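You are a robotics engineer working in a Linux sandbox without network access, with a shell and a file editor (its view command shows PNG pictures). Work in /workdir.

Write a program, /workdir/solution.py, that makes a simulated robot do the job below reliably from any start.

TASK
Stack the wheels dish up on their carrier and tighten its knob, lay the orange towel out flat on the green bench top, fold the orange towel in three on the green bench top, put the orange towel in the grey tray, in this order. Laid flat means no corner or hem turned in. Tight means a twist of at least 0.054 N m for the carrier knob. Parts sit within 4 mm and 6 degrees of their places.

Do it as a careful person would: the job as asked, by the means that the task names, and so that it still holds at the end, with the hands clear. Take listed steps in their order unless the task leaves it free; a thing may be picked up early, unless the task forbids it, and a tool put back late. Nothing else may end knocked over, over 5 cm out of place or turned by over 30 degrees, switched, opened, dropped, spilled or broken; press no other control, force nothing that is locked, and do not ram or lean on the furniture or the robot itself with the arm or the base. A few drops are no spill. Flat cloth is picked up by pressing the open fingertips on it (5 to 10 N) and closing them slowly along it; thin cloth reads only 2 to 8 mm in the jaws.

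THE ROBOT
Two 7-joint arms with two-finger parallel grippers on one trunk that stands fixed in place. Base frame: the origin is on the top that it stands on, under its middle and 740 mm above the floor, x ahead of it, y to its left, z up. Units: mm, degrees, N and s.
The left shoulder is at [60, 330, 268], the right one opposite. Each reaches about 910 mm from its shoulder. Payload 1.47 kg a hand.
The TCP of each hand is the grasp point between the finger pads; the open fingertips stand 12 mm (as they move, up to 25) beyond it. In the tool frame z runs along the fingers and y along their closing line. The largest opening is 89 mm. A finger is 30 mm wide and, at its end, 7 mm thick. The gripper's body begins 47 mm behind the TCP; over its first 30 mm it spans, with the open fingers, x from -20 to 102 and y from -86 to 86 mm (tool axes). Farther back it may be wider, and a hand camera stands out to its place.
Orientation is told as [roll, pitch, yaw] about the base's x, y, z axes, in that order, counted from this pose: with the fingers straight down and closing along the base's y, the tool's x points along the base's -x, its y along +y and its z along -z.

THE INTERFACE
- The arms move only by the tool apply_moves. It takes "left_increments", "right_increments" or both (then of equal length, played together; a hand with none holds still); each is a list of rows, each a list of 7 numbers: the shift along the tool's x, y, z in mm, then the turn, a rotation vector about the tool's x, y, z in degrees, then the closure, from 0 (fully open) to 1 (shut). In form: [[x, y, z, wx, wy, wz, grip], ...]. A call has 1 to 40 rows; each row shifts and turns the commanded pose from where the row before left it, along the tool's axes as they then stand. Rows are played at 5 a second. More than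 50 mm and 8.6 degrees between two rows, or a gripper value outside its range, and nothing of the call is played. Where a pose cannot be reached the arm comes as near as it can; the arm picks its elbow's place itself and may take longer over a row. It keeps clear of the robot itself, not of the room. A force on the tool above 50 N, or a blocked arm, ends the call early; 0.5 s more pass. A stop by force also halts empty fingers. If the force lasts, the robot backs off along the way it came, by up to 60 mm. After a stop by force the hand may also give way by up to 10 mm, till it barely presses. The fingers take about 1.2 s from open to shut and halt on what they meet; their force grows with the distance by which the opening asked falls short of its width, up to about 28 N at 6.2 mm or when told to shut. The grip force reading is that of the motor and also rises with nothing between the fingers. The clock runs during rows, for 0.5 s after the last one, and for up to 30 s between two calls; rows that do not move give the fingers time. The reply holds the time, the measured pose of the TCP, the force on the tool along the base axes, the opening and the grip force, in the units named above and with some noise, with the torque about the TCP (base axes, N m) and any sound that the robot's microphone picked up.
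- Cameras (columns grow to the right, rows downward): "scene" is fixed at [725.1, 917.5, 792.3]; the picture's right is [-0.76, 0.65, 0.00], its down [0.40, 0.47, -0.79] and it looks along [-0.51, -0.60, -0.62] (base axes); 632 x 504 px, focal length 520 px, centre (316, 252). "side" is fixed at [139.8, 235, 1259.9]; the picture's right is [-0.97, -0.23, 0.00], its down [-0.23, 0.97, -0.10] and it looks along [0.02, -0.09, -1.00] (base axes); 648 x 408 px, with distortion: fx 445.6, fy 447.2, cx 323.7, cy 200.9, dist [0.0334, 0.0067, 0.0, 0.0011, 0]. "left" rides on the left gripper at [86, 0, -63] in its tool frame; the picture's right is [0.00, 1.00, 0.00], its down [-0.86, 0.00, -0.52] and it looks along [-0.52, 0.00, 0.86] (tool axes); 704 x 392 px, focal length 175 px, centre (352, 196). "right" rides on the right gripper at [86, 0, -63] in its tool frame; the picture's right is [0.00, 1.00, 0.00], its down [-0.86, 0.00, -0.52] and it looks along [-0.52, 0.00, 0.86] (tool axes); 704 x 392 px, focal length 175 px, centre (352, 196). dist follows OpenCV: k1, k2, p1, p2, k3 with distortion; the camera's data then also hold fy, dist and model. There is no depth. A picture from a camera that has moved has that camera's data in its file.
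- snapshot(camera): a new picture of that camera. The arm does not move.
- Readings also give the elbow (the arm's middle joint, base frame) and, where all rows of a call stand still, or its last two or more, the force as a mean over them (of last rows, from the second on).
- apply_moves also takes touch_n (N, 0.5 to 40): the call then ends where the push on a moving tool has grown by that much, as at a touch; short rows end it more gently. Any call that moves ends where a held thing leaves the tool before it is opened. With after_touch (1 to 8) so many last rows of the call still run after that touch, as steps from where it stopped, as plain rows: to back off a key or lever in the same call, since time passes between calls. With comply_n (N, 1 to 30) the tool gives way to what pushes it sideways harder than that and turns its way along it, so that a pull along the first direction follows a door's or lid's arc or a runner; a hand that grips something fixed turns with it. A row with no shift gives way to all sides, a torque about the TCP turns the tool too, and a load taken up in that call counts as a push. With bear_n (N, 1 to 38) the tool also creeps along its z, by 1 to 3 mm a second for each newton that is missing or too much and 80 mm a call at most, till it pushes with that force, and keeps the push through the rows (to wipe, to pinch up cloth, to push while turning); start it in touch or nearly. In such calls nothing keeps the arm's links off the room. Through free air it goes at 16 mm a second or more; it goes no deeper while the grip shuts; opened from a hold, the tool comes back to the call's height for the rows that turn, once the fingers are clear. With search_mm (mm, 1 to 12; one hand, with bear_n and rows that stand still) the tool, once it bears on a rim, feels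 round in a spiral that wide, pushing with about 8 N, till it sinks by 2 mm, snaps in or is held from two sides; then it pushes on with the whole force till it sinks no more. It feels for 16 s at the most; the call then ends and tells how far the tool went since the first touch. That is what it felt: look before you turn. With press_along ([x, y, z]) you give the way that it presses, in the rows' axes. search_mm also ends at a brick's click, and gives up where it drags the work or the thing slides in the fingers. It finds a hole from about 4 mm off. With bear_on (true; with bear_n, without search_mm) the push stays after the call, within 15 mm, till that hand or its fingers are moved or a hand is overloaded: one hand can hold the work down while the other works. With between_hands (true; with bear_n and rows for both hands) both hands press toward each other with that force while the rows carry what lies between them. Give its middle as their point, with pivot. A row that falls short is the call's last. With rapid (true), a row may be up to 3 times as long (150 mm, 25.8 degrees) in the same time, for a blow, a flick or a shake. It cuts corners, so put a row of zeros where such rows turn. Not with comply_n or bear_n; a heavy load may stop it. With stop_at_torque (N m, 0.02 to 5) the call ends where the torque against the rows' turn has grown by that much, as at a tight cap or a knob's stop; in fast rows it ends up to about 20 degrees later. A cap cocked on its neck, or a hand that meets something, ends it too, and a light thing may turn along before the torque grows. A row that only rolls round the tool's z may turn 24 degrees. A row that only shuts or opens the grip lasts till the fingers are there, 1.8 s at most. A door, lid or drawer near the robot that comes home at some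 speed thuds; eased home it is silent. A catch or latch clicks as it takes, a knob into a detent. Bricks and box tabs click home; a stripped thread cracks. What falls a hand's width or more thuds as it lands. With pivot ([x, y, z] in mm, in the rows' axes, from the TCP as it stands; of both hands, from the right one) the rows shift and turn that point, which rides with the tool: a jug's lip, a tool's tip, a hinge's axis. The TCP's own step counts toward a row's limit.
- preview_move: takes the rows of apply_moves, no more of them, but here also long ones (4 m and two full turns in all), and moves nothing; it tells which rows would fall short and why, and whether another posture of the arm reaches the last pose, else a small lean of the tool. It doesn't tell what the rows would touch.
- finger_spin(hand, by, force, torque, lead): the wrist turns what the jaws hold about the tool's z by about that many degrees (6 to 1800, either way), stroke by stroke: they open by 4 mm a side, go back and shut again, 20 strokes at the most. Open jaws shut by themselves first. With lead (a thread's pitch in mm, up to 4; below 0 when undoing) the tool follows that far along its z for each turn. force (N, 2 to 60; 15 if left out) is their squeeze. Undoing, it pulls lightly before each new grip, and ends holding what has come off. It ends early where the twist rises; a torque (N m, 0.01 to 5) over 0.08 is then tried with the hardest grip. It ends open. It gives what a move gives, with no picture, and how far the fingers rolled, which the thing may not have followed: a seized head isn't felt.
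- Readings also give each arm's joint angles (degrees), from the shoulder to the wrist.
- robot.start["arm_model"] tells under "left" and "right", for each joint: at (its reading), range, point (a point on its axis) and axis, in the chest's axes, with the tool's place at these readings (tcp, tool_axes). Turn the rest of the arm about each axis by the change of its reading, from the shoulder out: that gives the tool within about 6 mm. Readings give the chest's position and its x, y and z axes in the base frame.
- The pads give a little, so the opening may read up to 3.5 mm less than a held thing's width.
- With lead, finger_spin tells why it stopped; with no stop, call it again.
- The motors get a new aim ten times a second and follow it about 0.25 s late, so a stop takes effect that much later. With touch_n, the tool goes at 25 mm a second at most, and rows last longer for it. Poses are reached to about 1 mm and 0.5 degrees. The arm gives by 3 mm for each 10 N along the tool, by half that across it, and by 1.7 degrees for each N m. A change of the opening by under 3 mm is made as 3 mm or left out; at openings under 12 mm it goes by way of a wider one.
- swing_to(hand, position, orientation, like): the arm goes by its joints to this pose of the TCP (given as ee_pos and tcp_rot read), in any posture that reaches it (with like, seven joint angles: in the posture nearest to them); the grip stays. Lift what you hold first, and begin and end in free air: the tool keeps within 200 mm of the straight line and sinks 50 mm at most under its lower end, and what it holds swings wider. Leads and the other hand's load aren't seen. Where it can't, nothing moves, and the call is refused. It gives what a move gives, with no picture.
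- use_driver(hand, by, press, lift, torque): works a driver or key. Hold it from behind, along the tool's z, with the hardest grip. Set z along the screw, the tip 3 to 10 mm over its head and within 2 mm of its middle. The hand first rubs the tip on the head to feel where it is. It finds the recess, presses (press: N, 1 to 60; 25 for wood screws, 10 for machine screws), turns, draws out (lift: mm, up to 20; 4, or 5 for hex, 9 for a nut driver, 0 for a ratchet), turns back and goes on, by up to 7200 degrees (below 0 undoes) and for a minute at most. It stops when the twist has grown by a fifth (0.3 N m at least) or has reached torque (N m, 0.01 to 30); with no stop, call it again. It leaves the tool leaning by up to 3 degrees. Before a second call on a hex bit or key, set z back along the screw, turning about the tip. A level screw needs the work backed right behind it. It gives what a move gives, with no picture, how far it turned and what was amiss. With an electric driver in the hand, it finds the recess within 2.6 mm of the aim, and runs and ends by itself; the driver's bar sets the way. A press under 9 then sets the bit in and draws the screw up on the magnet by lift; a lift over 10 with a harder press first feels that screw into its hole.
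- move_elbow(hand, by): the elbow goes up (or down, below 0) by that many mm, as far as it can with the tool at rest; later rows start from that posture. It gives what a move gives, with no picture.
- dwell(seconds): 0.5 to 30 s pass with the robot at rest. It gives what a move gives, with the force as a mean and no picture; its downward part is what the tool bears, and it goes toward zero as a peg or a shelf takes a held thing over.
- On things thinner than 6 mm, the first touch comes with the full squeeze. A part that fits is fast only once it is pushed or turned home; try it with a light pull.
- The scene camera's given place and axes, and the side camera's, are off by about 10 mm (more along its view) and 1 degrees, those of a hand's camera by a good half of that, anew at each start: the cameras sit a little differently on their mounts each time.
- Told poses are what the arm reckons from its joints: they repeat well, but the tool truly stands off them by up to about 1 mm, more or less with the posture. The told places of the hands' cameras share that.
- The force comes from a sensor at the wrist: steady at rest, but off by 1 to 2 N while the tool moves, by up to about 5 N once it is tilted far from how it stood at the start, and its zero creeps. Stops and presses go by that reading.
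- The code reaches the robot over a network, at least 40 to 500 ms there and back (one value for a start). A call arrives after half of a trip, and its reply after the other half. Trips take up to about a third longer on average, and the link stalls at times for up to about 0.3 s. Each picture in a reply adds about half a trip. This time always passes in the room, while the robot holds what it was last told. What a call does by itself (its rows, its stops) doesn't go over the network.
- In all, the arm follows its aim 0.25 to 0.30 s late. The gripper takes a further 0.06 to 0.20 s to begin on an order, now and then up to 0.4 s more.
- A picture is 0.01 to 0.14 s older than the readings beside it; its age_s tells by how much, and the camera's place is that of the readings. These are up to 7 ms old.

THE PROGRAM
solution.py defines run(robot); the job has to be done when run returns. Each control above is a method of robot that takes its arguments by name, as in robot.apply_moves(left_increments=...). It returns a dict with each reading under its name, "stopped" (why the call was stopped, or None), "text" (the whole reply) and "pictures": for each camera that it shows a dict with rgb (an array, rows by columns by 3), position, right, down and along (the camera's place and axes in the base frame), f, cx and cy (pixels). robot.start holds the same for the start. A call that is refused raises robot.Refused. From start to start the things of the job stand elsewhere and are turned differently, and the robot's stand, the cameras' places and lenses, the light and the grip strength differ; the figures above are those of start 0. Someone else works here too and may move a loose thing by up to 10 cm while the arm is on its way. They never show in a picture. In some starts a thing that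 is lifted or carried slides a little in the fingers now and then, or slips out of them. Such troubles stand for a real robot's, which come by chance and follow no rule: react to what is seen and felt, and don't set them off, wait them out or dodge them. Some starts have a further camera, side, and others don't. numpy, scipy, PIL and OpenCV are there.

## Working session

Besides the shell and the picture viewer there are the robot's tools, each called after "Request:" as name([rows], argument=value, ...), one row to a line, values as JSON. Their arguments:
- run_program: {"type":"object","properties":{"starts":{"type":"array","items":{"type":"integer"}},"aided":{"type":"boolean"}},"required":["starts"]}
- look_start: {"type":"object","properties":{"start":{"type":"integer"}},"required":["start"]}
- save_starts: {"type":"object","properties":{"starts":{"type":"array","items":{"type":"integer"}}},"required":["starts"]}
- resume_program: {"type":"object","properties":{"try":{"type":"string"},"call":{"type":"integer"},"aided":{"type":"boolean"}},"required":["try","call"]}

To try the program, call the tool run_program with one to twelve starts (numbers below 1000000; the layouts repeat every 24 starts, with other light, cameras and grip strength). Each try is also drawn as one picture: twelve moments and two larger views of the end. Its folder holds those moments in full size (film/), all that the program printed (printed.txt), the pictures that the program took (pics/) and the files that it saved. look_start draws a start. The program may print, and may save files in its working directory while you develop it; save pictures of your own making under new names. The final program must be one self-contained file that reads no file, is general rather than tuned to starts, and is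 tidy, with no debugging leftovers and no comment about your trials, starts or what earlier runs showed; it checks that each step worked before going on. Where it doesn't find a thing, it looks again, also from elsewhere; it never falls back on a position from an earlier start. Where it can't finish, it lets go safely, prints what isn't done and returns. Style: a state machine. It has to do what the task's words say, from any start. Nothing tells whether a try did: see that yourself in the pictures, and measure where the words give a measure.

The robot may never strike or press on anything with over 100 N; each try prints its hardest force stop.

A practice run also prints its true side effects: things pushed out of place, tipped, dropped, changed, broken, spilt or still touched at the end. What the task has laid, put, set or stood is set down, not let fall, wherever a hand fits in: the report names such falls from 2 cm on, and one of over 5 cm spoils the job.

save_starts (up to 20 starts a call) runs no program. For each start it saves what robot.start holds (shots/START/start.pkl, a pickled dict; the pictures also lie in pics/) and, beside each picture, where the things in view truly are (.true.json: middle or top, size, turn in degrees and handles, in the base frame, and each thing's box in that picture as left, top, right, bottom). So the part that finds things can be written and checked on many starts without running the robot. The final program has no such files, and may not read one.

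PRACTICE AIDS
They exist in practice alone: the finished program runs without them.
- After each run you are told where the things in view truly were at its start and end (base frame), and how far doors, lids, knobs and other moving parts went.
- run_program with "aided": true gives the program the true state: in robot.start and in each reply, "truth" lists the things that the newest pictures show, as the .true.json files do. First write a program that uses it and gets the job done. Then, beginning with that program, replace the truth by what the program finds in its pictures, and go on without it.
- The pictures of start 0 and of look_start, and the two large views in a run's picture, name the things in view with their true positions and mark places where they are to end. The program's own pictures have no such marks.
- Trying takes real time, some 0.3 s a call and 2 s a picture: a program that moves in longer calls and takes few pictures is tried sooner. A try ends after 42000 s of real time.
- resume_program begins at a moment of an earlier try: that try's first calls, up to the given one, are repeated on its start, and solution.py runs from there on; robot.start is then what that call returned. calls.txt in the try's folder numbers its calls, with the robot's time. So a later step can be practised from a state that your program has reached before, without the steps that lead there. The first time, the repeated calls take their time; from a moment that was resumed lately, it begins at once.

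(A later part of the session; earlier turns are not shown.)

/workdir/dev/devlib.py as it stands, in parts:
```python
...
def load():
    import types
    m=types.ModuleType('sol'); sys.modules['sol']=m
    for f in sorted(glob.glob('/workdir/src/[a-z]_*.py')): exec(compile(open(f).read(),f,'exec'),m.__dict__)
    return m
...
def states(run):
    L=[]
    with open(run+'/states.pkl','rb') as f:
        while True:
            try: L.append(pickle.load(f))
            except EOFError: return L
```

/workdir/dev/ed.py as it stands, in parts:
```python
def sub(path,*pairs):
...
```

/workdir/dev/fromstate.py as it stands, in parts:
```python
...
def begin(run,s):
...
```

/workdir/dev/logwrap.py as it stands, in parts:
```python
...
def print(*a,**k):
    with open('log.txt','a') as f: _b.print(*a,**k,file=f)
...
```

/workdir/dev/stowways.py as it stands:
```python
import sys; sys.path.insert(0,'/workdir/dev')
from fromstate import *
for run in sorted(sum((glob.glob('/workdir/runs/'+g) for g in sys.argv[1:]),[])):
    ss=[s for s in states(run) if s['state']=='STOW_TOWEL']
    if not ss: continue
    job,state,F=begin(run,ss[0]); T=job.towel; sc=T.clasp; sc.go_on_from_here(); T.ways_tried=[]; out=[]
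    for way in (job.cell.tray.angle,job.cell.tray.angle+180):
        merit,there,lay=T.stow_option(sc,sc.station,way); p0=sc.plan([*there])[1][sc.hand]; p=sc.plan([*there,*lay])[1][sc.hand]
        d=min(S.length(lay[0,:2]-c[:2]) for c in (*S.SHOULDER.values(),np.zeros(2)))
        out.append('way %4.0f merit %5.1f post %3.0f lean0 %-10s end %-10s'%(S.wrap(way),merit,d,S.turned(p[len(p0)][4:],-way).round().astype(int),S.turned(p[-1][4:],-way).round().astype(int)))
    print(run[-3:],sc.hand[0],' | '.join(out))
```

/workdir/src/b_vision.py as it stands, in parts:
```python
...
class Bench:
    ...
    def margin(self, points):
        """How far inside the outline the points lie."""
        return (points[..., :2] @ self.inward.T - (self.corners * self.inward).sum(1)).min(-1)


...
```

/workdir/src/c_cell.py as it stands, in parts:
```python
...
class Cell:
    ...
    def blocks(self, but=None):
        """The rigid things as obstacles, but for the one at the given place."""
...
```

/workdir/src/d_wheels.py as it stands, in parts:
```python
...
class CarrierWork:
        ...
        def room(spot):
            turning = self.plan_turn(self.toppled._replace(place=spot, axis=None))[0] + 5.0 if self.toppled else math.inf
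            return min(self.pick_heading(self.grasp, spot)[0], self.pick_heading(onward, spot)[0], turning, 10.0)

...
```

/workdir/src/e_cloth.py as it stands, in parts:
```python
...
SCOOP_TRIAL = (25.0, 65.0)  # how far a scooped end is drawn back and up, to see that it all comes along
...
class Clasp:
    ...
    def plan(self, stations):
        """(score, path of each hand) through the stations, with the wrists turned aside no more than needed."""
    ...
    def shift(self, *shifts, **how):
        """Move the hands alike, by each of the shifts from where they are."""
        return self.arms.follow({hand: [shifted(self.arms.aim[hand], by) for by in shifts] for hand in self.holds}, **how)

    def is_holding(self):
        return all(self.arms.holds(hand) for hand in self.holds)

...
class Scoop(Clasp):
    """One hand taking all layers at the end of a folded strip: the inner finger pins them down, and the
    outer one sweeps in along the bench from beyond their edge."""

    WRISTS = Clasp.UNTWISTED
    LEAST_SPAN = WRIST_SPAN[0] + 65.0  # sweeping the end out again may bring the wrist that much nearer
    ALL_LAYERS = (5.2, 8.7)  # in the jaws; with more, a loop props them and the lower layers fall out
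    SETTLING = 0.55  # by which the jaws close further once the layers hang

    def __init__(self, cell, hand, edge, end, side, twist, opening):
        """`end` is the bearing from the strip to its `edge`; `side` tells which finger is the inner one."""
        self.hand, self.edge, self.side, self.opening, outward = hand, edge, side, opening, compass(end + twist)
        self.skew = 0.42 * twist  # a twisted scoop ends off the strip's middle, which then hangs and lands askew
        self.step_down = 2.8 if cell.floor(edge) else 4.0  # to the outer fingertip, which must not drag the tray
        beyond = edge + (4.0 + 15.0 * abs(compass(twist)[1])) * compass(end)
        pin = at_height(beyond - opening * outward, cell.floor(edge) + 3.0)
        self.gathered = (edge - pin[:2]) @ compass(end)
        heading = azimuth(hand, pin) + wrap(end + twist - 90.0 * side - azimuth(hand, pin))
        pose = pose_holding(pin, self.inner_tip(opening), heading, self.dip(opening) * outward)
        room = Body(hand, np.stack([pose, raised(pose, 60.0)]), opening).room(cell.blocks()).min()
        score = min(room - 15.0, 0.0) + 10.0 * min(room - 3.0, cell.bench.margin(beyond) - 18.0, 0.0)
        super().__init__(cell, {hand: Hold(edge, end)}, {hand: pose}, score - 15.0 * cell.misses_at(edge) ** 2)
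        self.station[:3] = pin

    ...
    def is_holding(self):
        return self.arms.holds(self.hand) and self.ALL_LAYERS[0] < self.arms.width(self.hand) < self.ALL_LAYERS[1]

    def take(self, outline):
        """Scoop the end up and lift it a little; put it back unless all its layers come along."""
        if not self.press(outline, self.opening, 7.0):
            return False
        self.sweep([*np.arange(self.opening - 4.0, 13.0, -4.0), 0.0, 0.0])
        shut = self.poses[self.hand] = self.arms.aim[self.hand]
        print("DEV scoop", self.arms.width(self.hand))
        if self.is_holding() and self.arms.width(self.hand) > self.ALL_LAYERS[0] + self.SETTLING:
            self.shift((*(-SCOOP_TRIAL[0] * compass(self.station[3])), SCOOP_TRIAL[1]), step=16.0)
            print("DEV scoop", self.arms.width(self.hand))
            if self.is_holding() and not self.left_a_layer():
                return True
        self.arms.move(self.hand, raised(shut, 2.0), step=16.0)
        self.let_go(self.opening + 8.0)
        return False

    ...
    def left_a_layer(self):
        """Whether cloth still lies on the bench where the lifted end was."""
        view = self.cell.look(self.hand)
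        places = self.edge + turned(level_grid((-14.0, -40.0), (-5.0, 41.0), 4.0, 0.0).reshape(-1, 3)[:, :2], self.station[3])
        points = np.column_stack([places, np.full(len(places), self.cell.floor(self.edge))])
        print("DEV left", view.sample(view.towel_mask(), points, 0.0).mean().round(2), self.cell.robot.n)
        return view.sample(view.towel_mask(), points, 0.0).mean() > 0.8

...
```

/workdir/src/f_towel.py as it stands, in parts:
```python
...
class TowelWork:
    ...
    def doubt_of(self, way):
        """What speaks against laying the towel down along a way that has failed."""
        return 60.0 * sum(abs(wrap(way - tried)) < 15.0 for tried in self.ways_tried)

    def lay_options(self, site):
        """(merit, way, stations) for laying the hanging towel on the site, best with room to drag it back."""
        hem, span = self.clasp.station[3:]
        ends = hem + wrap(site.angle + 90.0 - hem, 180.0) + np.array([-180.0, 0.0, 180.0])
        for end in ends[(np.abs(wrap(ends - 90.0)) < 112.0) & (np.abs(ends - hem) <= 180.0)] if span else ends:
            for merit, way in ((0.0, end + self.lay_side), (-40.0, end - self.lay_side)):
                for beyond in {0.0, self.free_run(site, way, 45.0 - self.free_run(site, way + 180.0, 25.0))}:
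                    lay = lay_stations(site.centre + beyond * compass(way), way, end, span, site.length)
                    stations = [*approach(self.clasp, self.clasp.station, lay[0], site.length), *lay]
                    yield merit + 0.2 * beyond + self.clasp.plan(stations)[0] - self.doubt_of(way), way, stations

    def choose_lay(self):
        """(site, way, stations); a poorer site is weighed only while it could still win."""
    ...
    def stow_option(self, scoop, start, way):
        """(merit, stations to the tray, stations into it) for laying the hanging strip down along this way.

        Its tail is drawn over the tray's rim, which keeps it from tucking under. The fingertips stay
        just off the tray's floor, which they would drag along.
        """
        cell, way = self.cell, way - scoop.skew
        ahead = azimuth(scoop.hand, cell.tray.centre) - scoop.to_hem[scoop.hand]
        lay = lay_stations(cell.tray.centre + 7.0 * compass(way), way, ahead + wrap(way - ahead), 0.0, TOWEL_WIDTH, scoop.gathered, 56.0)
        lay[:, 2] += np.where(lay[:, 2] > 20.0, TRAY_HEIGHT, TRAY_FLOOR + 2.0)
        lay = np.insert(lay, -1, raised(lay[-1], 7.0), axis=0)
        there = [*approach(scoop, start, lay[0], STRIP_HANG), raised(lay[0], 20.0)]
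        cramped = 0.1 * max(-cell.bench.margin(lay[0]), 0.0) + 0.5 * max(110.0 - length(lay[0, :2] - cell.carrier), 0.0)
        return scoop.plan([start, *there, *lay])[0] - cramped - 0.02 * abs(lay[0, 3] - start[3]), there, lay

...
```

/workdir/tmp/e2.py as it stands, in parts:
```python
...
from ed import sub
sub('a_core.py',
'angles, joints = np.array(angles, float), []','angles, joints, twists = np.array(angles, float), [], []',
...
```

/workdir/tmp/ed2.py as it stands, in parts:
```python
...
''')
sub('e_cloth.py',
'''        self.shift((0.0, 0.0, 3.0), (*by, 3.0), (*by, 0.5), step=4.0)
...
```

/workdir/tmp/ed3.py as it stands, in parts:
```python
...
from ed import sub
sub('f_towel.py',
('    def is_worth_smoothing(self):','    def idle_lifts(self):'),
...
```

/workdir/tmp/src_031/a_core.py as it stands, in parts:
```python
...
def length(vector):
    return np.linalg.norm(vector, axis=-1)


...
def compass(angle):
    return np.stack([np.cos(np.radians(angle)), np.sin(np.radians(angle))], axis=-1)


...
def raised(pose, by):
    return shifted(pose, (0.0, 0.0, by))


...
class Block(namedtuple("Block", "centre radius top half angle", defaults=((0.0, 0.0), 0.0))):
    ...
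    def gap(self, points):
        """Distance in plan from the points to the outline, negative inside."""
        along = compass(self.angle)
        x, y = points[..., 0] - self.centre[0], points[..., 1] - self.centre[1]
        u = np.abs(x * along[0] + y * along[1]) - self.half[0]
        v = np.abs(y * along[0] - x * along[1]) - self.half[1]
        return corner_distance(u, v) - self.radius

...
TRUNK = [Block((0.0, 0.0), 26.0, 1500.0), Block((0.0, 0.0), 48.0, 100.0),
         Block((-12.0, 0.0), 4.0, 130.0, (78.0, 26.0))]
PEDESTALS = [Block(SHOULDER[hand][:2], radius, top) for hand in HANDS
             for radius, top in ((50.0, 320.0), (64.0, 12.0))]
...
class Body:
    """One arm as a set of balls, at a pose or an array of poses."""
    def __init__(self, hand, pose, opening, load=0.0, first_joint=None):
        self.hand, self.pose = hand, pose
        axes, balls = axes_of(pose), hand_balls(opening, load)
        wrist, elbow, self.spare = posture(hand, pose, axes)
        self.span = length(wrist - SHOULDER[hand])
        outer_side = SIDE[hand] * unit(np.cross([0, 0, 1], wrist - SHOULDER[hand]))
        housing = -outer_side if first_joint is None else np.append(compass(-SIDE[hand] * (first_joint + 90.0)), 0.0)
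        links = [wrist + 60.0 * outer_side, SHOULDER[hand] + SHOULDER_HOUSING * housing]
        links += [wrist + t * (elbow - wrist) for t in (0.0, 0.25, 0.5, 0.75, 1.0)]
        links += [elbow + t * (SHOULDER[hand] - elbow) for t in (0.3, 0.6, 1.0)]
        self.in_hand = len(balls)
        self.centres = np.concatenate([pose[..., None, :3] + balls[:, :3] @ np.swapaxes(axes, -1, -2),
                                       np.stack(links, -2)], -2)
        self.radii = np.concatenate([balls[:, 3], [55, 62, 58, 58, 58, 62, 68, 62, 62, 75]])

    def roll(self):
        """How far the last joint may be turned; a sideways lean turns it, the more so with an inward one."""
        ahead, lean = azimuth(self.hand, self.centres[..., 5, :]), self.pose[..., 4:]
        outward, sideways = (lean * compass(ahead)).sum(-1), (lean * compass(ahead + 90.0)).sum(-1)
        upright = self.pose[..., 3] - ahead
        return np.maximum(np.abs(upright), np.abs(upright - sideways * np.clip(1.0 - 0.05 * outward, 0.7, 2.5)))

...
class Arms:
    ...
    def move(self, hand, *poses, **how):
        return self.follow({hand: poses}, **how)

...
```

```bash
cd /workdir; cat > dev/e5.py <<'EOF'
import sys; sys.path.insert(0,'/workdir/dev')
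from fromstate import *
for case in [(202,326),(208,267),(208,280),(208,337),(211,233),(220,172),(220,174),(203,634),(211,178)]:
    run=glob.glob('/workdir/runs/03[13]_start%d'%case[0])[0]
    s=[s for s in states(run) if s['n']==case[1] and s['state']=='LAY_TOWEL'][0]
    job,state,F=begin(run,s); T=job.towel; T.ways_tried=getattr(T,'ways_tried',[]); S.print=lambda *a:0
    T.was_held_lengthwise=T.clasp.station[4]>254
    site,way,st=T.choose_lay(); sc,P=T.clasp.plan(st); B={h:S.Body(h,P[h],34.) for h in P}
    g=S.length(B['left'].centres[:,:,None]-B['right'].centres[:,None])-B['left'].radii[:,None]-B['right'].radii
    k=np.unravel_index(g.argmin(),g.shape); n=B['left'].in_hand
    print(case,site.centre,site.angle,round(way),'score %.0f'%sc,{h[0]:(round(B[h].room(job.cell.blocks()).min()),round(B[h].spare.min()),round(165-B[h].roll().max())) for h in P},'gap %.0f'%g.min(),'step',k[0],'of',len(g),'balls',k[1]-n,k[2]-n)
EOF
OMP_NUM_THREADS=1 python3 dev/e5.py
```

```text
(202, 326) [250. 165.] 40.0 40 score -18 {'l': (12, 12, 12), 'r': (-3, 82, -3)} gap 6 step 16 of 20 balls 1 2
(208, 267) [345. 385.] -5.0 -5 score -21 {'l': (12, 12, 36), 'r': (4, 36, 11)} gap 2 step 13 of 25 balls 8 -14
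(208, 280) [260. -80.] 75.0 -105 score -21 {'l': (13, 13, 120), 'r': (-6, 10, -6)} gap 6 step 10 of 22 balls -14 -11
(208, 337) [330. -85.] 0.0 0 score -14 {'l': (12, 44, 12), 'r': (0, 12, 0)} gap 12 step 1 of 28 balls 4 -16
(211, 233) [ 270. -140.] -35.0 -35 score -14 {'l': (1, 73, 1), 'r': (12, 14, 12)} gap 3 step 15 of 20 balls -14 -14
(220, 172) [335. 195.] -15.0 165 score -29 {'l': (-12, 14, -12), 'r': (12, 62, 13)} gap 2 step 17 of 20 balls -11 -14
(220, 174) [315. 200.] -30.0 150 score -42 {'l': (-22, 3, -22), 'r': (12, 100, 12)} gap 2 step 18 of 24 balls -11 -14
(203, 634) [ 245. -170.] -40.0 -40 score -3 {'l': (44, 59, 44), 'r': (8, 8, 12)} gap 28 step 4 of 20 balls -12 -11
(211, 178) [ 270. -140.] -35.0 -35 score -2 {'l': (37, 55, 37), 'r': (12, 14, 12)} gap 10 step 5 of 20 balls -14 -14
```

```bash
cd /workdir; python3 - <<'EOF'
import sys; sys.path.insert(0,'/workdir/dev')
from devlib import *
import re
D=pickle.load(open('/workdir/tmp/repick.pkl','rb'))
st={}
for run in sorted(glob.glob('/workdir/runs/03[13]*')):
    st[run.split('/')[-1]]=[(int(m.group(2)),m.group(1)) for m in re.finditer(r'^DEV ([A-Z_]+) (\d+) ',open(run+'/log.txt').read(),re.M)]
def state(d): return [s for s in st[d['run']] if s[0]<d['n']][-1]
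from collections import Counter
both=Counter((d['run'],d['n']) for d in D)
rows={}
for d in D:
    sh=np.array([60,-330 if d['h']=='left' else 330]); dist=np.linalg.norm(d['o'][:,14:16]-sh,axis=1)
    if dist.min()<215:
        k=(int(d['run'][-3:]),)+state(d)+(d['h'][0],both[d['run'],d['n']]); rows.setdefault(k,[]).append((round(dist.min()),round(d['o'][dist.argmin(),16])))
for k,v in rows.items(): print(k,min(v))
EOF
```

```text
(192, 186, 'LAY_TOWEL', 'r', 2) (164, 269)
(192, 366, 'LAY_TOWEL', 'r', 2) (163, 269)
(192, 706, 'STOW_TOWEL', 'l', 1) (168, 99)
(192, 712, 'CHECK_TRAY', 'l', 1) (195, 140)
(193, 167, 'LAY_TOWEL', 'r', 2) (179, 375)
(193, 186, 'LAY_TOWEL', 'r', 2) (185, 379)
(193, 202, 'LAY_TOWEL', 'r', 2) (182, 379)
(193, 215, 'LAY_TOWEL', 'r', 2) (208, 100)
(193, 244, 'SMOOTH_TOWEL', 'r', 2) (215, 27)
(193, 264, 'SMOOTH_TOWEL', 'r', 2) (200, 28)
(193, 273, 'CHECK_TOWEL', 'r', 2) (205, 114)
(193, 308, 'LAY_TOWEL', 'r', 2) (178, 379)
(193, 407, 'LAY_TOWEL', 'r', 2) (180, 378)
(193, 439, 'SMOOTH_TOWEL', 'r', 2) (211, 28)
(193, 475, 'SMOOTH_TOWEL', 'r', 2) (202, 27)
(193, 505, 'LAY_TOWEL', 'r', 2) (180, 379)
(194, 90, 'PICK_PART', 'r', 1) (134, 28)
(194, 99, 'BRING_OVER_ROD', 'r', 1) (136, 82)
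(195, 30, 'PICK_PART', 'r', 1) (191, 29)
(195, 38, 'BRING_OVER_ROD', 'r', 1) (155, 141)
(195, 95, 'BRING_OVER_ROD', 'r', 1) (202, 158)
(195, 163, 'LAY_TOWEL', 'l', 2) (201, 375)
(195, 177, 'LAY_TOWEL', 'l', 2) (211, 29)
(196, 195, 'LAY_TOWEL', 'r', 2) (132, 378)
(196, 215, 'LAY_TOWEL', 'r', 2) (179, 29)
(196, 239, 'SMOOTH_TOWEL', 'r', 1) (198, 84)
(196, 239, 'SMOOTH_TOWEL', 'r', 2) (186, 79)
(196, 263, 'LAY_TOWEL', 'r', 2) (154, 379)
(196, 273, 'SMOOTH_TOWEL', 'r', 2) (197, 27)
(196, 283, 'CHECK_TOWEL', 'r', 2) (204, 116)
(196, 299, 'LAY_TOWEL', 'r', 2) (153, 379)
(196, 310, 'SMOOTH_TOWEL', 'r', 1) (208, 85)
(196, 310, 'SMOOTH_TOWEL', 'r', 2) (189, 27)
(196, 343, 'LAY_TOWEL', 'r', 2) (152, 377)
(196, 353, 'SMOOTH_TOWEL', 'r', 1) (207, 82)
(196, 353, 'SMOOTH_TOWEL', 'r', 2) (193, 27)
(196, 374, 'SMOOTH_TOWEL', 'r', 1) (194, 85)
(196, 374, 'SMOOTH_TOWEL', 'r', 2) (171, 27)
(196, 383, 'CHECK_TOWEL', 'r', 1) (189, 34)
(196, 411, 'SMOOTH_TOWEL', 'r', 2) (181, 27)
(196, 436, 'LAY_TOWEL', 'r', 2) (152, 379)
(196, 446, 'SMOOTH_TOWEL', 'r', 2) (184, 27)
(196, 487, 'SMOOTH_TOWEL', 'r', 2) (193, 27)
(196, 498, 'CHECK_TOWEL', 'r', 2) (200, 117)
(196, 530, 'LAY_TOWEL', 'r', 2) (151, 371)
(196, 562, 'SMOOTH_TOWEL', 'r', 2) (202, 27)
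(196, 570, 'CHECK_TOWEL', 'r', 2) (206, 115)
(196, 666, 'LIFT_TOWEL', 'r', 2) (189, 393)
(196, 677, 'LAY_TOWEL', 'r', 2) (147, 377)
(196, 691, 'SMOOTH_TOWEL', 'r', 1) (201, 86)
(196, 691, 'SMOOTH_TOWEL', 'r', 2) (176, 27)
(196, 701, 'CHECK_TOWEL', 'r', 1) (196, 40)
(196, 720, 'LAY_TOWEL', 'r', 2) (149, 377)
(196, 729, 'SMOOTH_TOWEL', 'r', 1) (192, 86)
(196, 729, 'SMOOTH_TOWEL', 'r', 2) (159, 96)
(196, 740, 'CHECK_TOWEL', 'r', 1) (181, 99)
(196, 769, 'LAY_TOWEL', 'r', 2) (146, 377)
(196, 779, 'SMOOTH_TOWEL', 'r', 1) (200, 84)
(196, 779, 'SMOOTH_TOWEL', 'r', 2) (179, 27)
(196, 818, 'LAY_TOWEL', 'r', 2) (145, 377)
(196, 828, 'SMOOTH_TOWEL', 'r', 1) (195, 85)
(196, 828, 'SMOOTH_TOWEL', 'r', 2) (171, 27)
(196, 837, 'CHECK_TOWEL', 'r', 1) (194, 100)
(196, 866, 'LAY_TOWEL', 'r', 2) (147, 377)
(196, 876, 'SMOOTH_TOWEL', 'r', 1) (198, 86)
(196, 876, 'SMOOTH_TOWEL', 'r', 2) (183, 27)
(196, 895, 'SMOOTH_TOWEL', 'r', 1) (184, 86)
(196, 895, 'SMOOTH_TOWEL', 'r', 2) (166, 27)
(196, 908, 'CHECK_TOWEL', 'r', 1) (185, 99)
(196, 923, 'LAY_TOWEL', 'r', 2) (149, 378)
(196, 933, 'SMOOTH_TOWEL', 'r', 1) (195, 84)
(196, 933, 'SMOOTH_TOWEL', 'r', 2) (172, 27)
(196, 944, 'CHECK_TOWEL', 'r', 1) (193, 99)
(196, 959, 'LAY_TOWEL', 'r', 2) (146, 377)
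(196, 968, 'SMOOTH_TOWEL', 'r', 1) (198, 84)
(196, 968, 'SMOOTH_TOWEL', 'r', 2) (182, 27)
(196, 1001, 'LAY_TOWEL', 'r', 2) (146, 377)
(196, 1016, 'SMOOTH_TOWEL', 'r', 1) (199, 85)
(196, 1016, 'SMOOTH_TOWEL', 'r', 2) (179, 27)
(196, 1063, 'LAY_TOWEL', 'r', 2) (142, 371)
(196, 1073, 'SMOOTH_TOWEL', 'r', 1) (211, 83)
(196, 1073, 'SMOOTH_TOWEL', 'r', 2) (195, 27)
(196, 1102, 'LAY_TOWEL', 'r', 2) (145, 377)
(196, 1111, 'SMOOTH_TOWEL', 'r', 1) (179, 165)
(196, 1111, 'SMOOTH_TOWEL', 'r', 2) (178, 26)
(197, 291, 'STOW_TOWEL', 'l', 1) (145, 265)
(200, 106, 'PICK_PART', 'r', 1) (183, 28)
(200, 116, 'BRING_OVER_ROD', 'r', 1) (200, 86)
(202, 290, 'LIFT_TOWEL', 'r', 1) (159, 82)
(202, 290, 'LIFT_TOWEL', 'r', 2) (159, 27)
(202, 299, 'LAY_TOWEL', 'r', 2) (183, 395)
(203, 737, 'LAY_TOWEL', 'l', 2) (147, 379)
(203, 738, 'FREE_HANDS', 'l', 2) (152, 355)
(203, 738, 'FREE_HANDS', 'l', 1) (152, 360)
(203, 742, 'SURVEY', 'l', 1) (173, 358)
(203, 756, 'LIFT_TOWEL', 'l', 1) (147, 389)
(203, 766, 'FREE_HANDS', 'l', 1) (152, 353)
(203, 771, 'SURVEY', 'l', 1) (192, 108)
(203, 783, 'CHECK_TOWEL', 'l', 1) (184, 245)
(203, 787, 'LIFT_TOWEL', 'l', 1) (214, 245)
(203, 804, 'LIFT_TOWEL', 'l', 2) (129, 205)
(203, 811, 'FREE_HANDS', 'l', 1) (200, 209)
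(203, 833, 'LIFT_TOWEL', 'l', 1) (128, 394)
(203, 840, 'FREE_HANDS', 'l', 1) (160, 42)
(203, 844, 'SURVEY', 'l', 1) (199, 116)
(203, 855, 'LIFT_TOWEL', 'l', 1) (191, 85)
(203, 855, 'LIFT_TOWEL', 'l', 2) (161, 395)
(203, 864, 'LAY_TOWEL', 'l', 2) (215, 369)
(203, 921, 'LAY_TOWEL', 'l', 1) (203, 405)
(203, 927, 'LIFT_TOWEL', 'l', 2) (213, 61)
(204, 34, 'BRING_OVER_ROD', 'l', 1) (153, 162)
(204, 37, 'THREAD_WHEEL', 'l', 1) (153, 45)
(204, 42, 'CHECK_CARRIER', 'l', 1) (204, 192)
(204, 51, 'BRING_OVER_ROD', 'l', 1) (154, 161)
(204, 54, 'THREAD_WHEEL', 'l', 1) (153, 72)
(204, 59, 'CHECK_CARRIER', 'l', 1) (203, 192)
(204, 68, 'BRING_OVER_ROD', 'l', 1) (151, 163)
(204, 71, 'THREAD_WHEEL', 'l', 1) (151, 123)
(204, 76, 'CHECK_CARRIER', 'l', 1) (184, 190)
(204, 86, 'BRING_OVER_ROD', 'l', 1) (151, 173)
(204, 90, 'THREAD_WHEEL', 'l', 1) (152, 126)
(204, 94, 'CHECK_CARRIER', 'l', 1) (202, 195)
(204, 104, 'BRING_OVER_ROD', 'l', 1) (148, 171)
(204, 108, 'START_KNOB', 'l', 1) (148, 149)
(204, 185, 'TIGHTEN_KNOB', 'l', 1) (149, 149)
(204, 188, 'CHECK_CARRIER', 'l', 1) (183, 194)
(204, 223, 'TIGHTEN_KNOB', 'l', 1) (150, 150)
(204, 229, 'CHECK_CARRIER', 'l', 1) (184, 195)
(204, 244, 'LAY_TOWEL', 'r', 2) (180, 376)
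(205, 279, 'LAY_TOWEL', 'l', 2) (205, 30)
(205, 287, 'CHECK_TOWEL', 'l', 1) (205, 102)
(206, 161, 'LAY_TOWEL', 'r', 2) (163, 374)
(206, 195, 'LAY_TOWEL', 'r', 2) (157, 379)
(206, 205, 'SMOOTH_TOWEL', 'r', 2) (199, 27)
(206, 228, 'SMOOTH_TOWEL', 'r', 1) (197, 89)
(206, 228, 'SMOOTH_TOWEL', 'r', 2) (175, 27)
(206, 237, 'CHECK_TOWEL', 'r', 1) (197, 100)
(206, 248, 'LIFT_TOWEL', 'r', 1) (164, 86)
(206, 248, 'LIFT_TOWEL', 'r', 2) (161, 64)
(206, 262, 'LAY_TOWEL', 'r', 2) (157, 380)
(206, 306, 'LAY_TOWEL', 'r', 2) (157, 380)
(206, 317, 'LAY_TOWEL', 'r', 2) (189, 99)
(207, 84, 'PICK_PART', 'r', 1) (213, 55)
(207, 95, 'BRING_OVER_ROD', 'r', 1) (213, 126)
(208, 197, 'LAY_TOWEL', 'r', 2) (172, 30)
(208, 200, 'CHECK_TOWEL', 'r', 2) (210, 102)
(208, 267, 'LAY_TOWEL', 'r', 2) (138, 270)
(208, 280, 'LAY_TOWEL', 'r', 2) (171, 323)
(208, 316, 'LAY_TOWEL', 'r', 2) (178, 29)
(208, 326, 'LIFT_TOWEL', 'r', 1) (171, 84)
(208, 326, 'LIFT_TOWEL', 'r', 2) (169, 284)
(208, 337, 'LAY_TOWEL', 'r', 2) (149, 407)
(208, 405, 'SCOOP_TOWEL', 'l', 1) (187, 21)
(208, 421, 'CHECK_TOWEL', 'l', 1) (209, 128)
(208, 423, 'SCOOP_TOWEL', 'l', 1) (209, 21)
(208, 432, 'STOW_TOWEL', 'l', 1) (182, 53)
(208, 438, 'CHECK_TRAY', 'l', 1) (212, 101)
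(209, 213, 'PICK_PART', 'r', 1) (155, 123)
(209, 223, 'BRING_OVER_ROD', 'r', 1) (155, 123)
(209, 751, 'STOW_TOWEL', 'l', 1) (172, 29)
(209, 756, 'CHECK_TRAY', 'l', 1) (204, 137)
(210, 120, 'BRING_OVER_ROD', 'r', 1) (189, 170)
(210, 124, 'START_KNOB', 'r', 1) (190, 149)
(210, 161, 'TIGHTEN_KNOB', 'r', 1) (191, 149)
(210, 184, 'TIGHTEN_KNOB', 'r', 1) (192, 151)
(210, 382, 'STOW_TOWEL', 'l', 1) (204, 284)
(211, 100, 'PICK_PART', 'r', 1) (127, 63)
(211, 111, 'BRING_OVER_ROD', 'r', 1) (130, 86)
(211, 250, 'LAY_TOWEL', 'l', 2) (153, 403)
(211, 264, 'SMOOTH_TOWEL', 'l', 2) (171, 26)
(211, 269, 'CHECK_TOWEL', 'l', 1) (206, 98)
(211, 276, 'FOLD_TOWEL', 'l', 2) (212, 25)
(217, 175, 'LAY_TOWEL', 'r', 2) (157, 371)
(217, 195, 'LAY_TOWEL', 'r', 2) (160, 380)
(217, 208, 'LAY_TOWEL', 'r', 2) (189, 30)
(217, 211, 'FREE_HANDS', 'r', 1) (191, 167)
(217, 230, 'SMOOTH_TOWEL', 'r', 1) (192, 85)
(217, 230, 'SMOOTH_TOWEL', 'r', 2) (167, 29)
(217, 242, 'CHECK_TOWEL', 'r', 1) (188, 100)
(217, 345, 'LAY_TOWEL', 'r', 1) (158, 102)
(217, 349, 'CHECK_TOWEL', 'r', 1) (193, 103)
(217, 359, 'LIFT_TOWEL', 'r', 2) (211, 389)
(217, 371, 'LAY_TOWEL', 'r', 2) (187, 302)
(217, 387, 'LAY_TOWEL', 'r', 2) (195, 32)
(217, 417, 'LAY_TOWEL', 'r', 2) (160, 379)
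(217, 438, 'LAY_TOWEL', 'r', 2) (154, 380)
(217, 448, 'SMOOTH_TOWEL', 'r', 2) (207, 28)
(217, 472, 'LIFT_TOWEL', 'r', 1) (199, 87)
(217, 472, 'LIFT_TOWEL', 'r', 2) (197, 64)
(217, 484, 'LAY_TOWEL', 'r', 2) (157, 378)
(220, 150, 'LAY_TOWEL', 'r', 2) (131, 355)
(220, 189, 'LAY_TOWEL', 'r', 2) (133, 377)
(220, 207, 'LAY_TOWEL', 'r', 2) (134, 354)
(220, 239, 'LIFT_TOWEL', 'r', 2) (214, 64)
(220, 252, 'LAY_TOWEL', 'r', 2) (144, 377)
(220, 263, 'SMOOTH_TOWEL', 'r', 1) (193, 85)
(220, 263, 'SMOOTH_TOWEL', 'r', 2) (182, 27)
(220, 283, 'SMOOTH_TOWEL', 'r', 1) (182, 85)
(220, 283, 'SMOOTH_TOWEL', 'r', 2) (167, 27)
(220, 294, 'CHECK_TOWEL', 'r', 1) (186, 99)
(220, 315, 'SMOOTH_TOWEL', 'r', 1) (186, 82)
(220, 315, 'SMOOTH_TOWEL', 'r', 2) (171, 27)
(220, 324, 'CHECK_TOWEL', 'r', 1) (193, 99)
(220, 331, 'LIFT_TOWEL', 'r', 1) (165, 86)
(220, 331, 'LIFT_TOWEL', 'r', 2) (164, 30)
(220, 341, 'LAY_TOWEL', 'r', 2) (143, 379)
(220, 351, 'SMOOTH_TOWEL', 'r', 1) (208, 84)
(220, 351, 'SMOOTH_TOWEL', 'r', 2) (188, 27)
```

```bash
cd /workdir; cp -r src tmp/src_033; python3 - <<'EOF'
import sys; sys.path.insert(0,'dev')
from ed import sub
sub('a_core.py','[55, 62, 58, 58, 58, 62, 68, 62, 62, 75]','[55, 78, 58, 58, 58, 62, 68, 62, 62, 75]')
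sub('e_cloth.py',
 "self.skew = 0.42 * twist  # a twisted scoop ends off the strip's middle, which then hangs and lands askew",
 "self.skew = 0.42 * twist - 3.0  # the strip lands askew: by its weave, and as a twisted scoop ends off its middle",
 "    SETTLING = 0.55  # by which the jaws close further once the layers hang",
 "    SETTLING = (0.55, 1.5)  # by which the jaws close further once the layers hang; beyond that, one has slipped out",
 ('        shut = self.poses[self.hand] = self.arms.aim[self.hand]','        self.arms.move(self.hand, raised(shut, 2.0)'),
'''        shut = self.poses[self.hand] = self.arms.aim[self.hand]
        width = self.arms.width(self.hand)
        print("DEV scoop", self.arms.width(self.hand))
        if self.is_holding() and width > self.ALL_LAYERS[0] + self.SETTLING[0]:
            self.shift((*(-SCOOP_TRIAL[0] * compass(self.station[3])), SCOOP_TRIAL[1]), step=16.0)
            print("DEV scoop", self.arms.width(self.hand))
            if self.is_holding() and width - self.arms.width(self.hand) < self.SETTLING[1] and not self.left_a_layer():
                return True
''')
sub('f_towel.py',
 "yield merit + 0.2 * beyond + self.clasp.plan(stations)[0] - self.doubt_of(way), way, stations",
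 "yield merit + 0.2 * beyond + 2.0 * self.clasp.plan(stations)[0] - self.doubt_of(way), way, stations",
 "        cramped = 0.1 * max(-cell.bench.margin(lay[0]), 0.0) + 0.5 * max(110.0 - length(lay[0, :2] - cell.carrier), 0.0)\n",
 "        cramped = (0.1 * max(-cell.bench.margin(lay[0]), 0.0) + 0.5 * max(110.0 - length(lay[0, :2] - cell.carrier), 0.0)\n"
 "                   + 0.25 * max(115.0 - min(post.gap(lay[0]) for post in TRUNK + PEDESTALS), 0.0))\n")
EOF
grep -n "SETTLING" src/*.py dev/*.py | cut -c1-120; OMP_NUM_THREADS=1 python3 dev/stowways.py '033*' | cut -c1-170 & sed -i 's/^CASES=.*/CASES=[(192,186),(196,195),(220,150),(202,326),(203,181),(203,737),(207,163),(208,267),(208,280),(208,337),(211,233),(211,250),(217,175),(206,262),(220,172),(220,341),(227,271)]/' dev/walls.py; wait;  OMP_NUM_THREADS=1 python3 dev/walls.py | cut -c1-170
```

```text
src/e_cloth.py:218:    SETTLING = (0.55, 1.5)  # by which the jaws close further once the layers hang; beyond that, one 
src/e_cloth.py:260:        if self.is_holding() and width > self.ALL_LAYERS[0] + self.SETTLING[0]:
src/e_cloth.py:263:            if self.is_holding() and width - self.arms.width(self.hand) < self.SETTLING[1] and not se
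204 r way   15 merit  -0.0 post 365 lean0 [0 0]      end [0 0]      | way -165 merit  -4.5 post 390 lean0 [0 0]      end [-23   6] 
205 r way  -11 merit -16.3 post 121 lean0 [ 18 -33]  end [0 0]      | way  169 merit  -3.0 post 535 lean0 [0 0]      end [-14  10] 
206 r way  -27 merit  -1.7 post 182 lean0 [  5 -11]  end [0 0]      | way  153 merit  -5.2 post 586 lean0 [0 0]      end [0 0]     
207 r way   16 merit  -1.3 post 248 lean0 [0 0]      end [0 0]      | way -164 merit  -2.9 post 465 lean0 [0 0]      end [ 3 12]   
208 l way    4 merit -32.0 post 119 lean0 [38 21]    end [ 2 24]    | way -176 merit  -3.3 post 483 lean0 [  9 -37]  end [ -1 -12] 
209 l way    6 merit -63.7 post  66 lean0 [50 19]    end [0 0]      | way -174 merit  -2.3 post 490 lean0 [ 11 -13]  end [0 0]     
210 l way    4 merit  -8.2 post 137 lean0 [12 -1]    end [0 0]      | way -176 merit  -6.7 post 462 lean0 [0 0]      end [-26 -22] 
211 r way    5 merit  -0.5 post 241 lean0 [0 0]      end [0 0]      | way -175 merit  -4.6 post 417 lean0 [0 0]      end [-11  13] 
217 r way    8 merit  -0.9 post 267 lean0 [0 0]      end [ -2 -12]  | way -172 merit  -3.8 post 368 lean0 [0 0]      end [-10  14] 
220 r way    6 merit  -1.3 post 203 lean0 [0 0]      end [0 0]      | way -174 merit  -4.1 post 419 lean0 [0 0]      end [-36   3] 
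223 r way   27 merit  -1.6 post 195 lean0 [ -5 -11]  end [0 0]      | way -153 merit  -3.3 post 461 lean0 [0 0]      end [-27   0] 
227 r way  -23 merit  -1.3 post 227 lean0 [0 0]      end [0 0]      | way  157 merit  -2.8 post 491 lean0 [0 0]      end [-5 11]   
192/186 CHECK_T up-gap 104 ahead 219 lean 17 | gap 81 el 0 site [325.  55. -80. 270.] carry -0.1   7s
196/195 CHECK_T up-gap 16 ahead 150 lean 38 | gap 46 el 2 site [315. 140. -35. 175.] carry -3.2   4s
220/150 CHECK_T up-gap 19 ahead 127 lean 36 | gap 39 el 3 site [220. 160.  35. 175.] carry -1.8   7s
202/326 CHECK_T up-gap 17 ahead 131 lean 43 | gap 33 el 5 site [255. 120.  25. 234.] carry -6.4   7s
203/181 CHECK_T up-gap 16 ahead 161 lean 49 | gap 30 el 3 site [ 245. -170.  -40.  189.] carry -2.4   4s
203/737 CHECK_T up-gap 17 ahead 187 lean 36 | gap 55 el 1 site [310. -90.  40. 153.] carry -2.1   6s
207/163 CHECK_T up-gap 17 ahead 140 lean 24 | gap 41 el 5 site [310. -10.   0. 225.] carry -0.4   4s
208/267 CHECK_T up-gap 67 ahead 205 lean 17 | gap 49 el 0 site [345. 385.  -5. 304.] carry -1.1   10s
208/280 CHECK_T up-gap 23 ahead 200 lean 17 | gap 18 el 0 site [345. 385.  -5. 304.] carry -1.7   10s
208/337 CHECK_T up-gap 32 ahead 122 lean 54 | gap 45 el 6 site [330. -85.   0. 209.] carry -11.4   5s
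211/233 CHECK_T up-gap 19 ahead 144 lean 43 | gap 37 el 4 site [ 270. -115.  -25.  215.] carry -6.4   6s
211/250 CHECK_T up-gap 23 ahead 173 lean 43 | gap 34 el 0 site [ 270. -115.  -25.  214.] carry -8.4   6s
217/175 CHECK_T up-gap 16 ahead 129 lean 48 | gap 48 el 3 site [315.  85. -45. 225.] carry -3.1   4s
206/262 CHECK_T up-gap 17 ahead 190 lean 24 | gap 44 el 0 site [310.  85. -45. 225.] carry -1.0   3s
220/172 CHECK_T up-gap 18 ahead 153 lean 27 | gap 71 el 0 site [310. 145.  55. 280.] carry -3.4   8s
220/341 CHECK_T up-gap 18 ahead 199 lean 34 | gap 38 el 0 site [310. 145. -35. 231.] carry -1.7   3s
227/271 CHECK_T up-gap 18 ahead 164 lean 49 | gap 31 el 2 site [ 245. -170.  -40.  180.] carry -2.4   3s
```

```bash
cd /workdir; cat dev/dryall.sh; time bash dev/dryall.sh 2>&1 | cut -c1-200 | tail -30
```

```text
#!/bin/bash
cd /workdir
(timeout 550 python3 dev/dry.py q 0 1 2 3 4 5 6 7 8 9 > tmp/d1.txt 2>&1 &  timeout 550 python3 dev/dry.py q 10 11 12 13 14 15 16 17 18 19 > tmp/d2.txt 2>&1; wait); cat tmp/d1.txt tmp/d2.txt | sed 's/_TOWEL//g' | cut -c1-260
0 DONE 10 calls 73 elbows 8 t 127 cpu 9 -1.6 same -0.9 [223@10] D40/-7 F10/0/204 0.0 Sleft -80 0 [ -2. 207.] 0.0 -0.2 -0.2 {'swing SMOOTH', 'swing STOW'}
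1 DONE 10 calls 73 elbows 5 t 145 cpu 8 -1.8 same -3.2 [222@-40] D15/-10 F-40/-4/204 0.0 Sright 50 0 [-1.  8.] 0.0 0.0 -0.6 {'swing CHECK', 'swing FOLD', 'swing SMOOTH', 'swing LIFT'}
2 DONE 10 calls 84 elbows 11 t 155 cpu 10 -3.5 same -1.5 [240@40] D35/-8 F220/-10/214 -2.1 Sright -50 0 [ -1. -19.] 0.0 -0.2 -0.6 {'swing CHECK', 'swing LIFT'}
3 DONE 10 calls 63 elbows 4 t 130 cpu 14 -16.0 same -0.6 [227@80] D45/0 F80/0/204 0.0 Sright 170 0 [ -1. 159.] 0.0 0.0 -1.3 
4 DONE 10 calls 79 elbows 7 t 159 cpu 10 -2.5 same -2.7 [232@35] D45/-3 F35/-20/213 -2.8 Sright 125 0 [ -2. 185.] 0.0 0.0 -3.3 {'swing CHECK', 'swing LIFT', 'swing SCOOP'}
5 DONE 10 calls 66 elbows 3 t 133 cpu 9 -1.1 same -2.0 [226@50] D30/-3 F50/-10/212 -1.3 Sleft -40 0 [ -1. -12.] 0.0 -0.1 -0.1 {'swing SMOOTH', 'swing STOW'}
6 DONE 10 calls 74 elbows 5 t 162 cpu 11 -2.7 same -2.0 [229@40] D45/0 F220/-13/213 -2.7 Sright -50 0 [ -3. 194.] 0.0 0.0 -1.0 {'swing CHECK', 'swing FOLD'}
7 DONE 10 calls 63 elbows 3 t 127 cpu 9 -0.8 same -3.5 [232@0] D35/0 F0/0/205 0.0 Sright 90 0 [-1. 26.] 0.0 0.0 -0.3 {'swing LIFT'}
8 DONE 10 calls 58 elbows 1 t 118 cpu 9 -0.1 same -4.2 [231@0] D35/0 F0/0/205 0.0 Sright 90 0 [ -3. 172.] 0.0 0.0 -2.0 {'swing LIFT'}
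9 DONE 10 calls 65 elbows 4 t 130 cpu 10 -1.9 same -3.8 [221@0] D35/0 F0/0/203 0.0 Sright 90 0 [ -2. 167.] 0.0 0.0 -2.1 {'swing LIFT'}
10 DONE 10 calls 73 elbows 6 t 155 cpu 10 -4.1 same -3.3 [222@40] D45/0 F220/-10/213 -3.0 Sright -50 0 [ -2. 201.] 0.0 0.0 0.0 {'swing CHECK', 'swing LIFT'}
11 DONE 9 calls 52 elbows 2 t 117 cpu 12 -6.2 same -4.0 [215@40] D0/-4 F40/-4/205 0.0 Sright -50 0 [ -1. -22.] -0.8 -0.1 -0.1 {'swing CHECK', 'swing FOLD'}
12 DONE 10 calls 72 elbows 6 t 148 cpu 17 -4.3 same -3.1 [227@65] D45/-4 F65/-4/205 0.0 Sright -25 0 [-1. 15.] 0.0 0.0 0.0 {'swing CHECK'}
13 DONE 10 calls 78 elbows 5 t 149 cpu 9 -2.9 same -1.9 [246@-40] D35/0 F-40/-10/213 -0.9 Sright 50 0 [ -3. 169.] 0.0 0.0 -1.3 {'swing CHECK', 'swing LIFT', 'swing FOLD', 'swing SCOOP'}
14 DONE 9 calls 61 elbows 5 t 123 cpu 8 -8.8 same -2.4 [226@-45] D0/-4 F-45/-4/205 0.0 Sright 45 0 [ -2. -27.] 0.0 -0.0 -0.2 {'swing CHECK', 'swing LIFT', 'swing FOLD'}
15 DONE 10 calls 75 elbows 7 t 142 cpu 9 -1.9 same -0.5 [241@0] D40/-6 F0/0/204 0.0 Sright 90 0 [-2. 16.] 0.0 -0.0 -0.4 {'swing LIFT', 'swing FOLD', 'swing SMOOTH'}
16 DONE 9 calls 56 elbows 3 t 113 cpu 8 -0.2 same -5.3 [223@0] D10/0 F180/-6/213 -2.3 Sleft -90 0 [ -5. 184.] 0.0 -1.2 -2.4 {'swing LIFT', 'swing CHECK_TRAY', 'swing SCOOP', 'swing STOW'}
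17 DONE 10 calls 75 elbows 6 t 133 cpu 9 0.0 same -4.5 [226@5] D45/-3 F185/-1/204 -1.2 Sleft 95 0 [ -3. 186.] 0.0 -0.6 -0.5 {'swing LIFT', 'swing FOLD', 'swing SCOOP', 'swing SMOOTH', 'swing STOW'}
18 DONE 10 calls 78 elbows 10 t 122 cpu 9 0.0 same -4.1 [231@5] D45/-16 F5/-13/213 -0.5 Sleft 95 0 [ -2. 184.] 0.0 0.0 0.0 {'swing STOW', 'swing SCOOP', 'swing SMOOTH'}
19 DONE 10 calls 86 elbows 11 t 156 cpu 12 -1.2 same -11.1 [222@-35] D45/0 F-35/-19/212 -1.8 Sright 55 0 [-1.  5.] 0.0 -0.0 -0.5 {'swing CHECK'}
real	1m43.106s
user	3m4.367s
sys	0m15.823s
```

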